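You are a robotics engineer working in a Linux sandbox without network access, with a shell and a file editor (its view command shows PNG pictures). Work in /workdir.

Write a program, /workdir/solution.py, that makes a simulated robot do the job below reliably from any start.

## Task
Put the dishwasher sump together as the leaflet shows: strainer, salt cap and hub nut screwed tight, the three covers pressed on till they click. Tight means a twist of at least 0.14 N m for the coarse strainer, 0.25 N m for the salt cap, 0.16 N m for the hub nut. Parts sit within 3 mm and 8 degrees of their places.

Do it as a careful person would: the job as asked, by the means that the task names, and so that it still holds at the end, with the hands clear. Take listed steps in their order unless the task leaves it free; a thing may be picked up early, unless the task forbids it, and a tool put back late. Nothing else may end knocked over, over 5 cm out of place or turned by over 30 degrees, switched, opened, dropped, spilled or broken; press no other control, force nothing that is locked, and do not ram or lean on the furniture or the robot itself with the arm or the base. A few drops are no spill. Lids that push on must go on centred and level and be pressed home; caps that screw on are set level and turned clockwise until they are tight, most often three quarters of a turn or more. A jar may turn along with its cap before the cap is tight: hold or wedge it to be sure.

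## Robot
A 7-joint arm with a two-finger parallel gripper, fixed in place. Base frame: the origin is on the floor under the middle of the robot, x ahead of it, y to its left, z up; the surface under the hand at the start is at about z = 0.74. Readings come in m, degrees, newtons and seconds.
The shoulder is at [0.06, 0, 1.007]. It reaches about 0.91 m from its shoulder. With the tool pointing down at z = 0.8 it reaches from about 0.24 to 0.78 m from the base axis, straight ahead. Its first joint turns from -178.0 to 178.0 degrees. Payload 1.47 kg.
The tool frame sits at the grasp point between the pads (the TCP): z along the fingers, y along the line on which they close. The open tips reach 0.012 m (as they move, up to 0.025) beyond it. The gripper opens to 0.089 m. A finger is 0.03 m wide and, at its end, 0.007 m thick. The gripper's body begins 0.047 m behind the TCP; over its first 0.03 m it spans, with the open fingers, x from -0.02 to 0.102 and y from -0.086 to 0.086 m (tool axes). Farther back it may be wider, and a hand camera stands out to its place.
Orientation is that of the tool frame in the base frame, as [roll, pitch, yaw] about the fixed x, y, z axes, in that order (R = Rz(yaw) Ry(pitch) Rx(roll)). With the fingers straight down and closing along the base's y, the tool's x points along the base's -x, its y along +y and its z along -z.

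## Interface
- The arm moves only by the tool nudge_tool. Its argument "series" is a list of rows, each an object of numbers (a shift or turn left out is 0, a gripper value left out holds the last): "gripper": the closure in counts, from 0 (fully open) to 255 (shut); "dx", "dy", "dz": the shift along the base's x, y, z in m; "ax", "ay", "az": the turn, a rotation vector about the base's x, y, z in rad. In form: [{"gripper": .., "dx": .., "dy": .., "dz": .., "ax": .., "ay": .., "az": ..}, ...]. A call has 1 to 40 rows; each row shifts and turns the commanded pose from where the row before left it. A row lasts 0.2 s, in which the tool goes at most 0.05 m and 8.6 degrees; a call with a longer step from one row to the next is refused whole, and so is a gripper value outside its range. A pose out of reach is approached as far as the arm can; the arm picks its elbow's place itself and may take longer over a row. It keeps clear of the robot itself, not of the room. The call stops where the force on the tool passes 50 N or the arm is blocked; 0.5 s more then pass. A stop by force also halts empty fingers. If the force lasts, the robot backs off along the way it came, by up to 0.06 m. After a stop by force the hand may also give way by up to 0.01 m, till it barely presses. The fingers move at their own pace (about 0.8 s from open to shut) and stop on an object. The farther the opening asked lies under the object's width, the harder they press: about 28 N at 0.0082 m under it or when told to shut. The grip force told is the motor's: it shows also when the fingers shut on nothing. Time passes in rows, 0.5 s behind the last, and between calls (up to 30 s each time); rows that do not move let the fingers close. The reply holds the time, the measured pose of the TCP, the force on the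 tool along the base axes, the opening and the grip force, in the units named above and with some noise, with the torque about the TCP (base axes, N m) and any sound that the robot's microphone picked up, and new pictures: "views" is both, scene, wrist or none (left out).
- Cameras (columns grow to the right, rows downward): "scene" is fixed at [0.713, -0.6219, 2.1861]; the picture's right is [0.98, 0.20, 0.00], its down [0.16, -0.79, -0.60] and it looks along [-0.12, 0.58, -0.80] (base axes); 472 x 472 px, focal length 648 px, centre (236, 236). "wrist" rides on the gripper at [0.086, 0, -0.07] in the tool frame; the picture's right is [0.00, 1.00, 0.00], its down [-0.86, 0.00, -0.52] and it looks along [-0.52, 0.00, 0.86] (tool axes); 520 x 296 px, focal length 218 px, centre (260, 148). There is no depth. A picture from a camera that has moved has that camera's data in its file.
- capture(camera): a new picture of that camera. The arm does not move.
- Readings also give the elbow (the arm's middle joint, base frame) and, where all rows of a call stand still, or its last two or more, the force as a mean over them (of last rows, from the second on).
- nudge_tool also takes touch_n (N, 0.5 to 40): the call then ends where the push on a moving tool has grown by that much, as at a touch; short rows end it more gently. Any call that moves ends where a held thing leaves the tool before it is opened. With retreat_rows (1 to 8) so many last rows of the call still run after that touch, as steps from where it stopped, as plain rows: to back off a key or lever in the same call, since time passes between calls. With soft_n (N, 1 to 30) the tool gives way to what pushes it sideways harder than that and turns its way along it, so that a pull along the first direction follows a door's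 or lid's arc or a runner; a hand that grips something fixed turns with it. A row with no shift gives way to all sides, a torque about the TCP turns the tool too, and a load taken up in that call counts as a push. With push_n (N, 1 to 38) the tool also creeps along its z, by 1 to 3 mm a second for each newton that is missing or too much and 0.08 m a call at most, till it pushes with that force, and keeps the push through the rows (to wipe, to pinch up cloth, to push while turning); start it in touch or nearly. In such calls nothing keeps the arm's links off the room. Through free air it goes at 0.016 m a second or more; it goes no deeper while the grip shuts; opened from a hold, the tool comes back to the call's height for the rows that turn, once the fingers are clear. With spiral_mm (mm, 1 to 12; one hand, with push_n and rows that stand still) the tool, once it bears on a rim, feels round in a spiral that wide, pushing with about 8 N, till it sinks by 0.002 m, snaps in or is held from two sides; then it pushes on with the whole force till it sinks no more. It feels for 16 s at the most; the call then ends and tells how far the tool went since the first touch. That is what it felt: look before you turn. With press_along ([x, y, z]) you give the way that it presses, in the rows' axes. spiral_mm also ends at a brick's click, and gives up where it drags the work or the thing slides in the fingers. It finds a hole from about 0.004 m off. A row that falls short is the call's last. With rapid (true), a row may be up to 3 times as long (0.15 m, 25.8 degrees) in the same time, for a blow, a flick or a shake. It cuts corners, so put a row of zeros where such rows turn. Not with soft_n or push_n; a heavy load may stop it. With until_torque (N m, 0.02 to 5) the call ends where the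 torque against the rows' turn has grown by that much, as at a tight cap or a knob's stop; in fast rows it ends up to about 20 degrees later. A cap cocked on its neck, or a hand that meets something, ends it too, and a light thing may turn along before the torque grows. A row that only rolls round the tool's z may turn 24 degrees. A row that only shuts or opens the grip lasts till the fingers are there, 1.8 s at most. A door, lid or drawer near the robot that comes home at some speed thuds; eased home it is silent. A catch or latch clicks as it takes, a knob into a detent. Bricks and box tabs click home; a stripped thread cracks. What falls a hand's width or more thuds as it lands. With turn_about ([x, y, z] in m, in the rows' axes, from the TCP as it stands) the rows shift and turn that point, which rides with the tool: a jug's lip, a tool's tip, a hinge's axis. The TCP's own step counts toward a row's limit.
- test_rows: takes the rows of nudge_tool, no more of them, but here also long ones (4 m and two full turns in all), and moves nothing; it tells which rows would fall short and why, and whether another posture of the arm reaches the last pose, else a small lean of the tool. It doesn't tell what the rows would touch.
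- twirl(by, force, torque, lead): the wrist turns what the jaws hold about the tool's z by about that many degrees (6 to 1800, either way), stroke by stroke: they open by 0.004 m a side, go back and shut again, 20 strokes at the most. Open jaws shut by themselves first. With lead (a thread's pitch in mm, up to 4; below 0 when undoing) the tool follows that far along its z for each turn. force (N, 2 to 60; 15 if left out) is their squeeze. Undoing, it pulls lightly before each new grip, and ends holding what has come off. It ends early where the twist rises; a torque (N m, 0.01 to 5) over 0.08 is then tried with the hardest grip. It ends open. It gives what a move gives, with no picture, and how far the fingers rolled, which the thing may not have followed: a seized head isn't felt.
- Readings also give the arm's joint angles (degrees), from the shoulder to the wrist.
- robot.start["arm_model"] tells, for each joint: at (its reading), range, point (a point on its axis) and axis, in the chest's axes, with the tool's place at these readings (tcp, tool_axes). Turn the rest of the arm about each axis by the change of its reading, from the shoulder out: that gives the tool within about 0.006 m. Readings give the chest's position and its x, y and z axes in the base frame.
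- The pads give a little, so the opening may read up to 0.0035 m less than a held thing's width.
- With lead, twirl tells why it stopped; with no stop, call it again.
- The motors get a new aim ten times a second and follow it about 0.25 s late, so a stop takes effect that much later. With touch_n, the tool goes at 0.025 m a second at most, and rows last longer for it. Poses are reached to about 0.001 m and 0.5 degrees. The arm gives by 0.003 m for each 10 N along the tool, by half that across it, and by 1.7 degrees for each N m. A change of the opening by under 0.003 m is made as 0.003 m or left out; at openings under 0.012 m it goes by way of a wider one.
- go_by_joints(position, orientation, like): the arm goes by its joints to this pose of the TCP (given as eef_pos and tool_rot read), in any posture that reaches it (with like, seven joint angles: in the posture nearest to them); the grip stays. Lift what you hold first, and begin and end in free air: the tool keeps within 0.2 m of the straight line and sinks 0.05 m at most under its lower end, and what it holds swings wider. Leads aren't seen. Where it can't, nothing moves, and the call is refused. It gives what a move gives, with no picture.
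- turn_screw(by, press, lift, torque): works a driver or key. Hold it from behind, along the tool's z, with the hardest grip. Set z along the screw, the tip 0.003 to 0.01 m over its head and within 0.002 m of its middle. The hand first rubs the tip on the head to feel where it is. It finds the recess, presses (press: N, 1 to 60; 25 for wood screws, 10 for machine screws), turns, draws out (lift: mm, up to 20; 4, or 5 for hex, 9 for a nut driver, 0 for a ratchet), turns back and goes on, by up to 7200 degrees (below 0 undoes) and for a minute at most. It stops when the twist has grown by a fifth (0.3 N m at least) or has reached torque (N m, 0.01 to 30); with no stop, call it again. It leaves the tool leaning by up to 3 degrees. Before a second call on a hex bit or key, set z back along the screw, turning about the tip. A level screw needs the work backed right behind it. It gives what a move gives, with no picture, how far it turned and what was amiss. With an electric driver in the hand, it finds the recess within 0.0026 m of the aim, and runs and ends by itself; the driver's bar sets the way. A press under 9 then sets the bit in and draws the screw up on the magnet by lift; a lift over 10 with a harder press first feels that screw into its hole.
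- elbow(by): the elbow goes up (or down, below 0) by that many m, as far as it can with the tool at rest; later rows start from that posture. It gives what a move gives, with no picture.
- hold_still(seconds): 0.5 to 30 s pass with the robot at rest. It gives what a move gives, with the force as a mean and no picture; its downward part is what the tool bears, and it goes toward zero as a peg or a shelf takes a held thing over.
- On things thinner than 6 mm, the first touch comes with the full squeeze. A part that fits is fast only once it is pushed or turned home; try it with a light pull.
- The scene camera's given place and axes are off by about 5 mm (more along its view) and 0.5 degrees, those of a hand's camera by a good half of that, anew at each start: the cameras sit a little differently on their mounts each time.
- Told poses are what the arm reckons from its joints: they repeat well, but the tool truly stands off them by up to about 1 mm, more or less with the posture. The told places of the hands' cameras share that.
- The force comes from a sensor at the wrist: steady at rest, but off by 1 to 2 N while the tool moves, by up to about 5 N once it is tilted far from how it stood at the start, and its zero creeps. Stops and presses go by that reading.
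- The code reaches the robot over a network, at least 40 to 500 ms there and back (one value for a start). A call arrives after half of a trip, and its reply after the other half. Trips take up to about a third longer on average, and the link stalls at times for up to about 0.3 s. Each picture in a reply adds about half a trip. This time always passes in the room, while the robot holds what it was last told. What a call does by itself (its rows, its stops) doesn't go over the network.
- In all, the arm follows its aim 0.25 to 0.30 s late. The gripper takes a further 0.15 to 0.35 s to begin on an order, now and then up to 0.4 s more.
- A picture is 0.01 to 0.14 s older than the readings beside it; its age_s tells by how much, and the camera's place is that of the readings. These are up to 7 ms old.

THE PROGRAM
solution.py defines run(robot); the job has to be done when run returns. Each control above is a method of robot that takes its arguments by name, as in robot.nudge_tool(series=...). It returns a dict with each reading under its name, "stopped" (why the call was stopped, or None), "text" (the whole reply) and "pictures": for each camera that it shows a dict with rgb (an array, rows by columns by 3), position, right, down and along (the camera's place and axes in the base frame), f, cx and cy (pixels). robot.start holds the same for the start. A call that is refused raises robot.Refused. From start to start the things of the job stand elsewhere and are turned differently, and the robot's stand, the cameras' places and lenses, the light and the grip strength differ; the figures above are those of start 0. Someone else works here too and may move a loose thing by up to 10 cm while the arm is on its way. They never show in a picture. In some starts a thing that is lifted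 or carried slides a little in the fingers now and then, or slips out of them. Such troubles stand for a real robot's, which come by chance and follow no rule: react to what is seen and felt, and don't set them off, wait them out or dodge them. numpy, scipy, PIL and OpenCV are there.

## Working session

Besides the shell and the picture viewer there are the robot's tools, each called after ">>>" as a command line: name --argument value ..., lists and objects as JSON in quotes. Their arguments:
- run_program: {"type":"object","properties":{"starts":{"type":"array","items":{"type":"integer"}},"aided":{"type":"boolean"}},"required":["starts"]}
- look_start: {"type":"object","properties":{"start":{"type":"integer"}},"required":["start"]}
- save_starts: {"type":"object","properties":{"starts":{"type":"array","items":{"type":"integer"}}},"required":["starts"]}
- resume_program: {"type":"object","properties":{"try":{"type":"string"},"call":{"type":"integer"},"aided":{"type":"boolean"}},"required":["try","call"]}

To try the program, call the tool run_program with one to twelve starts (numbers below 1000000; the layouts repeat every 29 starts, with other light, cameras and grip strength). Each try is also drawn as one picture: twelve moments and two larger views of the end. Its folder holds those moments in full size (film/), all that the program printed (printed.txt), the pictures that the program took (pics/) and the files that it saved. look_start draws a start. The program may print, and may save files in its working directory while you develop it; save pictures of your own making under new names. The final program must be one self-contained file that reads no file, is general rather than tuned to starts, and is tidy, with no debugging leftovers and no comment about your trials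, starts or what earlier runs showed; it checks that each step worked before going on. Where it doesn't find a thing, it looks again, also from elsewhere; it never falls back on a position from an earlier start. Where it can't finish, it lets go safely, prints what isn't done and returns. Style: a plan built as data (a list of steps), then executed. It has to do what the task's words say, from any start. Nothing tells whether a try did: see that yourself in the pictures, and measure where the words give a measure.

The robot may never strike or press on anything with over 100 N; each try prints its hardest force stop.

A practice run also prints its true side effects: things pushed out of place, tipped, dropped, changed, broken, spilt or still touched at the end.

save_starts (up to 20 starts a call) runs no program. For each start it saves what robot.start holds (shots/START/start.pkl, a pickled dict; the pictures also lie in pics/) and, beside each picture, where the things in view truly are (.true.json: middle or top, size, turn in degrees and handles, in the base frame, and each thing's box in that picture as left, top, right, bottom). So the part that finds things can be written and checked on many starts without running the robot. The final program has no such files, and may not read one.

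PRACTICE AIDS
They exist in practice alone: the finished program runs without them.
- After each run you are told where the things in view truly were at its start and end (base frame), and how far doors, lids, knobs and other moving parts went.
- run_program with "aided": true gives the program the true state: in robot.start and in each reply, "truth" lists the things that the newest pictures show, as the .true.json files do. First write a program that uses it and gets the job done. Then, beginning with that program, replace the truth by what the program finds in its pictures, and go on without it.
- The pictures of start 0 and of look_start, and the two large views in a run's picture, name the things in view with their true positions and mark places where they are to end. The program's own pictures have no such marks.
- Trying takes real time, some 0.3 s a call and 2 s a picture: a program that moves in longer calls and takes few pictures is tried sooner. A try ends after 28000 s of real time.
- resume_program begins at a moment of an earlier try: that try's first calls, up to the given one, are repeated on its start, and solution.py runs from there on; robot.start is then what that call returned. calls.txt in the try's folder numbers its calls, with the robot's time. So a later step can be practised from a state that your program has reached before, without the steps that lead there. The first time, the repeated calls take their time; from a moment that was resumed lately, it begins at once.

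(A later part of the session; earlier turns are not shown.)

```bash
cd /workdir && cat > dev/lg.sh <<'E'
#!/bin/bash
# dev/lg.sh run fromstep tostep [maxlines]
awk -v a=$2 -v b=$3 '/======== STEP/{k=$4; s=1} (s&&k>=a&&k<=b)||(!s&&a<0)' /workdir/runs/$1/log.txt | grep -v "travel" | sed -e 's/the force on the tool changed by as much as was ask.*/TOUCH/' -e 's/nudge_tool//' -e 's/  */ /g' -e 's/\[ /[/g' -e 's/ \]/]/g' | cut -c1-190 | head -${4:-80}
E
chmod +x dev/lg.sh; dev/lg.sh 022_start2 3 6 75; dev/lg.sh 022_start52 6 6 25; dev/lg.sh 022_start26 4 4 14
```

```text
[68] ======== STEP 3 pump cover clock 169.30
[68] plan pump cover pitch 0.00 [0. 0. 30.9] 0.00 0.01 71.00
[70] close look pump cover 0.68 [0.6 0. 0.1] 0.00 0.00
[73] gripped [-0.3 0.5 0.3] 56.40 57.00 27.60 [0.3 -0. -0.]
[73] gauge pump cover 0.84 [0.1 0.2 0.2] [-0. 2. 0.1] 0.62 [3.3 0.2 -2.3] [0. -19.3 0.2] 
[77] gauge pump cover 0.67 [-0.8 -0.5 -0.1] [0. -0.2 -0.1] 0.49 [-6. 0.3 0.5] [-0.9 -31.6 -3.3] 
[77] sump now 0.71 [-0.3 0.1 0.3]
[79] {'touch_n': 4} -> [472.8 174.9 810.6] F [0.1, -0.4, 0.7] Tz -0.01 w 56.40 27.50 [] row 17: TOUCH
[79] down pump cover 1.22 [-0.1 -0.2] [0.1 -0.4 0.7]
[80] push -0.10 [-1.4 -1. 4.2] []
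[81] push -0.30 [-4.5 -2.4 10.6] []
[82] push -0.70 [-2.5 -2.4 12.2] []
[83] push -0.90 [-4. -1.7 16.7] []
[84] {} -> [472.2 174.5 808.6] F [-4.43, -2.68, 18.59] Tz 0.07 w 56.40 27.50 ['heard: snap'] 
[84] push -2.00 [-4.4 -2.7 18.6] ['snap']
[88] ON SEAT pump cover 0.81 0.81 [-0.7 -0.6 -1.] 1.46
[88] ======== STEP 4 float dome clock 208.10
[88] plan float dome pitch 0.00 [0. 0. 40.1] 0.00 0.00 67.00
[91] close look float dome 0.65 [1.5 -0.9 -0.] 0.00 0.00
[94] gripped [0.1 -0.2 0.3] 52.40 53.00 27.70 [0.5 -0.2 0.1]
[94] gauge float dome 0.75 [-0.2 -0.1 0.3] [-0. -0.7 -0.] 0.69 [-1.2 0. -4.8] [-0.3 -24.8 -1.3] 
[98] gauge float dome 0.67 [-1.4 -0.3 -0.1] [-0. -1.8 -0.1] 0.80 [-2.3 -0.4 0.5] [0. -0.8 0.1] 
[98] sump now 0.73 [0.2 0.1 -0.2]
[100] {'touch_n': 4} -> [625.2 187.1 820.1] F [0.0, -0.7, 0.6] Tz 0.01 w 52.40 27.80 [] row 20: TOUCH
[100] down float dome 1.40 [0.3 -0.4] [0. -0.7 0.6]
[101] push -0.20 [-0.5 -0.9 3.3] []
[102] push -0.80 [-1.3 -1.3 7.1] []
[103] push -0.90 [-3.1 -1.9 10.7] []
[104] push -0.90 [-3.1 -2.1 13.] []
[105] push -1.00 [-3.1 -1.5 16.1] []
[106] push -1.10 [-2.8 -1.6 18.6] []
[107] {} -> [625.5 186.9 817.8] F [-3.24, -1.94, 20.25] Tz 0.08 w 52.40 27.90 ['heard: snap'] 
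[107] push -2.30 [-3.2 -1.9 20.2] ['snap']
[111] ON SEAT float dome 0.84 0.19 [-0.4 -0.6 -3.6] 0.82
[111] ======== STEP 5 valve cap clock 252.60
[111] plan valve cap pitch 0.00 [0. 0. 30.3] 0.00 0.00 50.00
[114] close look valve cap 0.68 [0. -0.3 0.2] 0.00 0.00
[117] gripped [0.1 -0.1 -0.5] 36.00 36.00 27.60 [0.6 -0.1 0.2]
[117] gauge valve cap 0.61 [0.7 0.1 0.2] [-0. 1.9 0.] 0.72 [-11.6 0. 9.3] [0. -3.4 0.3] 
[121] gauge valve cap 0.69 [-0.3 -0.1 0.1] [-0. 0.9 0.] 0.73 [-1. -0.2 0.8] [-0. 1.1 0.1] 
[121] sump now 0.66 [0.1 -0.3 -0.3]
[123] {'touch_n': 4} -> [484.6 329. 809.2] F [0.4, -0.7, 1.3] Tz -0.01 w 36.00 28.10 [] row 15: TOUCH
[123] down valve cap 1.16 [0.8 -0.1] [0.4 -0.7 1.3]
[124] push -0.40 [-0.8 -1.7 5.2] []
[125] push -0.70 [-1.3 -2.7 8.5] []
[126] {} -> [484.3 328.8 807.5] F [-3.6, -3.49, 11.58] Tz 0.00 w 36.00 27.90 ['heard: snap'] 
[126] push -1.70 [-3.6 -3.5 11.6] ['snap']
[130] ON SEAT valve cap 0.86 0.86 [-0.1 -0.5 -1.] 2.28
[130] ======== STEP 6 salt cap seal clock 289.20
[130] plan salt cap seal pitch 0.00 [0. 0. 22.4] 5 0.51 70.00
[133] close look salt cap seal 0.68 [0.4 -0.2 0.4] 0.00 0.00
[136] gripped [-0.4 0.1 0.2] 56.10 56.00 27.90 [0.6 -0.3 0.4]
[137] {'touch_n': 20} -> [597.5 -33.6 792.1] F [0.4, -0.1, 0.4] Tz 0.00 w 42.80 1.20 [] row 3: the held thing left the tool; the commanded pose is 
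[138] SETBACK salt cap seal it did not come up
[145] seen salt cap seal 0.87 [596.2 -33.9 760.9] 0.00
[145] plan salt cap seal pitch 0.00 [0. 0. 22.4] 5 0.67 70.00
[147] close look salt cap seal 0.67 [-0.9 0.2 -0.] 0.00 0.00
[150] gripped [-0.3 -0. -0.2] 55.10 56.00 28.10 [0.6 -0.1 0.4]
[151] {'touch_n': 20} -> [595.5 -34. 798.3] F [0.5, -0.2, 0.4] Tz 0.01 w 34.30 1.20 [] row 5: the held thing left the tool; the commanded pose is 
[152] SETBACK salt cap seal it did not come up
[159] seen salt cap seal 0.87 [596.3 -34. 760.9] 0.00
[159] plan salt cap seal pitch 0.00 [0. 0. 22.4] 5 1.29 70.00
[161] close look salt cap seal 0.66 [-0.4 0.2 -0.1] 0.00 0.00
[164] gripped [-0.2 -0.2 -0.2] 55.80 56.00 27.30 [0.6 -0.2 0.5]
[165] {'touch_n': 20} -> [596.3 -33.8 797.1] F [0.6, -0.2, 0.4] Tz 0.00 w 13.60 2.10 [] row 5: the held thing left the tool; the commanded pose is 
[166] SETBACK salt cap seal it did not come up
[173] seen salt cap seal 0.84 [596.4 -34.2 761.] 0.00
[173] plan salt cap seal pitch 0.00 [0. 0. 22.4] 5 2.04 70.00
[175] close look salt cap seal 0.69 [-0.3 -0.4 -0.] 0.00 0.00
[178] gripped [0.2 0.7 -0.3] 56.10 56.00 28.20 [0.7 -0.2 0.3]
[179] {'touch_n': 20} -> [596.7 -34.4 797.6] F [0.8, 0.0, 0.3] Tz 0.00 w 16.30 2.80 [] row 5: the held thing left the tool; the commanded pose is 
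[180] SETBACK salt cap seal it did not come up
[187] seen salt cap seal 0.86 [597.3 -34.4 761.] 0.00
[187] plan salt cap seal pitch 0.00 [0. 0. 22.4] 5 3.19 70.00
[189] close look salt cap seal 0.70 [-0.6 0.4 -0.1] 0.00 0.00
[135] ======== STEP 6 salt cap seal clock 262.90
[135] plan salt cap seal pitch 0.00 [0. 0. 22.4] 5 0.62 70.00
[138] close look salt cap seal 0.71 [0.4 -0.5 0.3] 0.00 0.00
[141] gripped [-0.1 0.3 0.3] 55.10 56.00 27.80 [0.2 0. -0.3]
[142] {'touch_n': 20} -> [570.6 15.7 796.1] F [0.1, -0.2, 0.0] Tz -0.01 w 35.10 0.10 [] row 5: the held thing left the tool; the commanded pose is 
[143] SETBACK salt cap seal it did not come up
[150] seen salt cap seal 0.87 [570.4 15.9 760.9] 0.00
[150] plan salt cap seal pitch 0.00 [0. 0. 22.4] 5 0.92 70.00
[152] close look salt cap seal 0.67 [-1. 0.6 0.] 0.00 0.00
[155] gripped [-0. -0.3 0.] 55.10 56.00 27.60 [0.1 0.2 -0.2]
[156] {'touch_n': 20} -> [569. 16.5 796.7] F [0.2, -0.3, -0.3] Tz 0.00 w 27.30 1.80 [] row 5: the held thing left the tool; the commanded pose is 
[157] SETBACK salt cap seal it did not come up
[164] seen salt cap seal 0.89 [569.9 15.5 760.9] 0.00
[164] plan salt cap seal pitch 0.00 [0. 0. 22.4] 5 1.00 70.00
[166] close look salt cap seal 0.62 [-0.7 0.5 0.] 0.00 0.00
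[169] gripped [0.3 0. 1.] 55.70 56.00 27.80 [-0.3 -0. 0.9]
[170] {'touch_n': 20} -> [569.1 15.9 796.2] F [0.1, 0.1, -0.2] Tz 0.00 w 9.30 2.20 [] row 5: the held thing left the tool; the commanded pose is 
[171] SETBACK salt cap seal it did not come up
[178] seen salt cap seal 0.87 [570.6 15.8 760.9] 0.00
[178] plan salt cap seal pitch 0.00 [0. 0. 22.4] 5 2.45 70.00
[180] close look salt cap seal 0.75 [-0.7 -0.5 0.1] 0.00 0.00
[183] gripped [-0.2 0.1 0.4] 56.00 56.00 28.00 [0.2 0. -0.3]
[184] {'touch_n': 20} -> [569.5 15.1 796.8] F [0.0, 0.2, -0.6] Tz 0.00 w 35.10 0.20 [] row 5: the held thing left the tool; the commanded pose is 
[185] SETBACK salt cap seal it did not come up
[192] seen salt cap seal 0.86 [570.1 15.8 760.9] 0.00
[93] ======== STEP 4 float dome clock 204.70
[93] plan float dome pitch 0.00 [0. 0. 40.1] 0.00 0.00 67.00
[96] close look float dome 0.66 [0.8 0.4 0.] 0.00 0.00
[99] gripped [-0. -0.2 0.5] 52.40 53.00 27.70 [0.2 0.1 0.2]
[99] gauge float dome 0.65 [-0.4 0.2 0.2] [-0. -0.9 -0.1] 0.75 [-3.1 0.1 4.5] [0. -0. 0.] 
[103] gauge float dome 0.64 [-0.8 0.2 0.2] [0. -0.6 0.1] 0.68 [-2.7 0.2 4.3] [0. -0.6 0.] 
[103] sump now 0.20 [0. 0.2 -0.1]
[106] sump check 0.30 [0.6 0.2 0.]
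[106] SETBACK float dome the sump is not to be seen
[109] gauge float dome 0.70 [0.1 0.1 0.4] [0. -0. 0.] 0.74 [-0.6 0. 0.9] [0. -0.3 0.5] 
[109] sump now 0.03 [-0. 0. -0.]
[112] sump check 0.30 [0.6 0.4 0.]
[112] SETBACK float dome the sump is not to be seen
[115] gauge float dome 0.70 [-0.4 0.1 0.] [0. -0.2 0.2] 0.71 [-0.6 0.1 0.1] [0. -0.4 0.4] 
```

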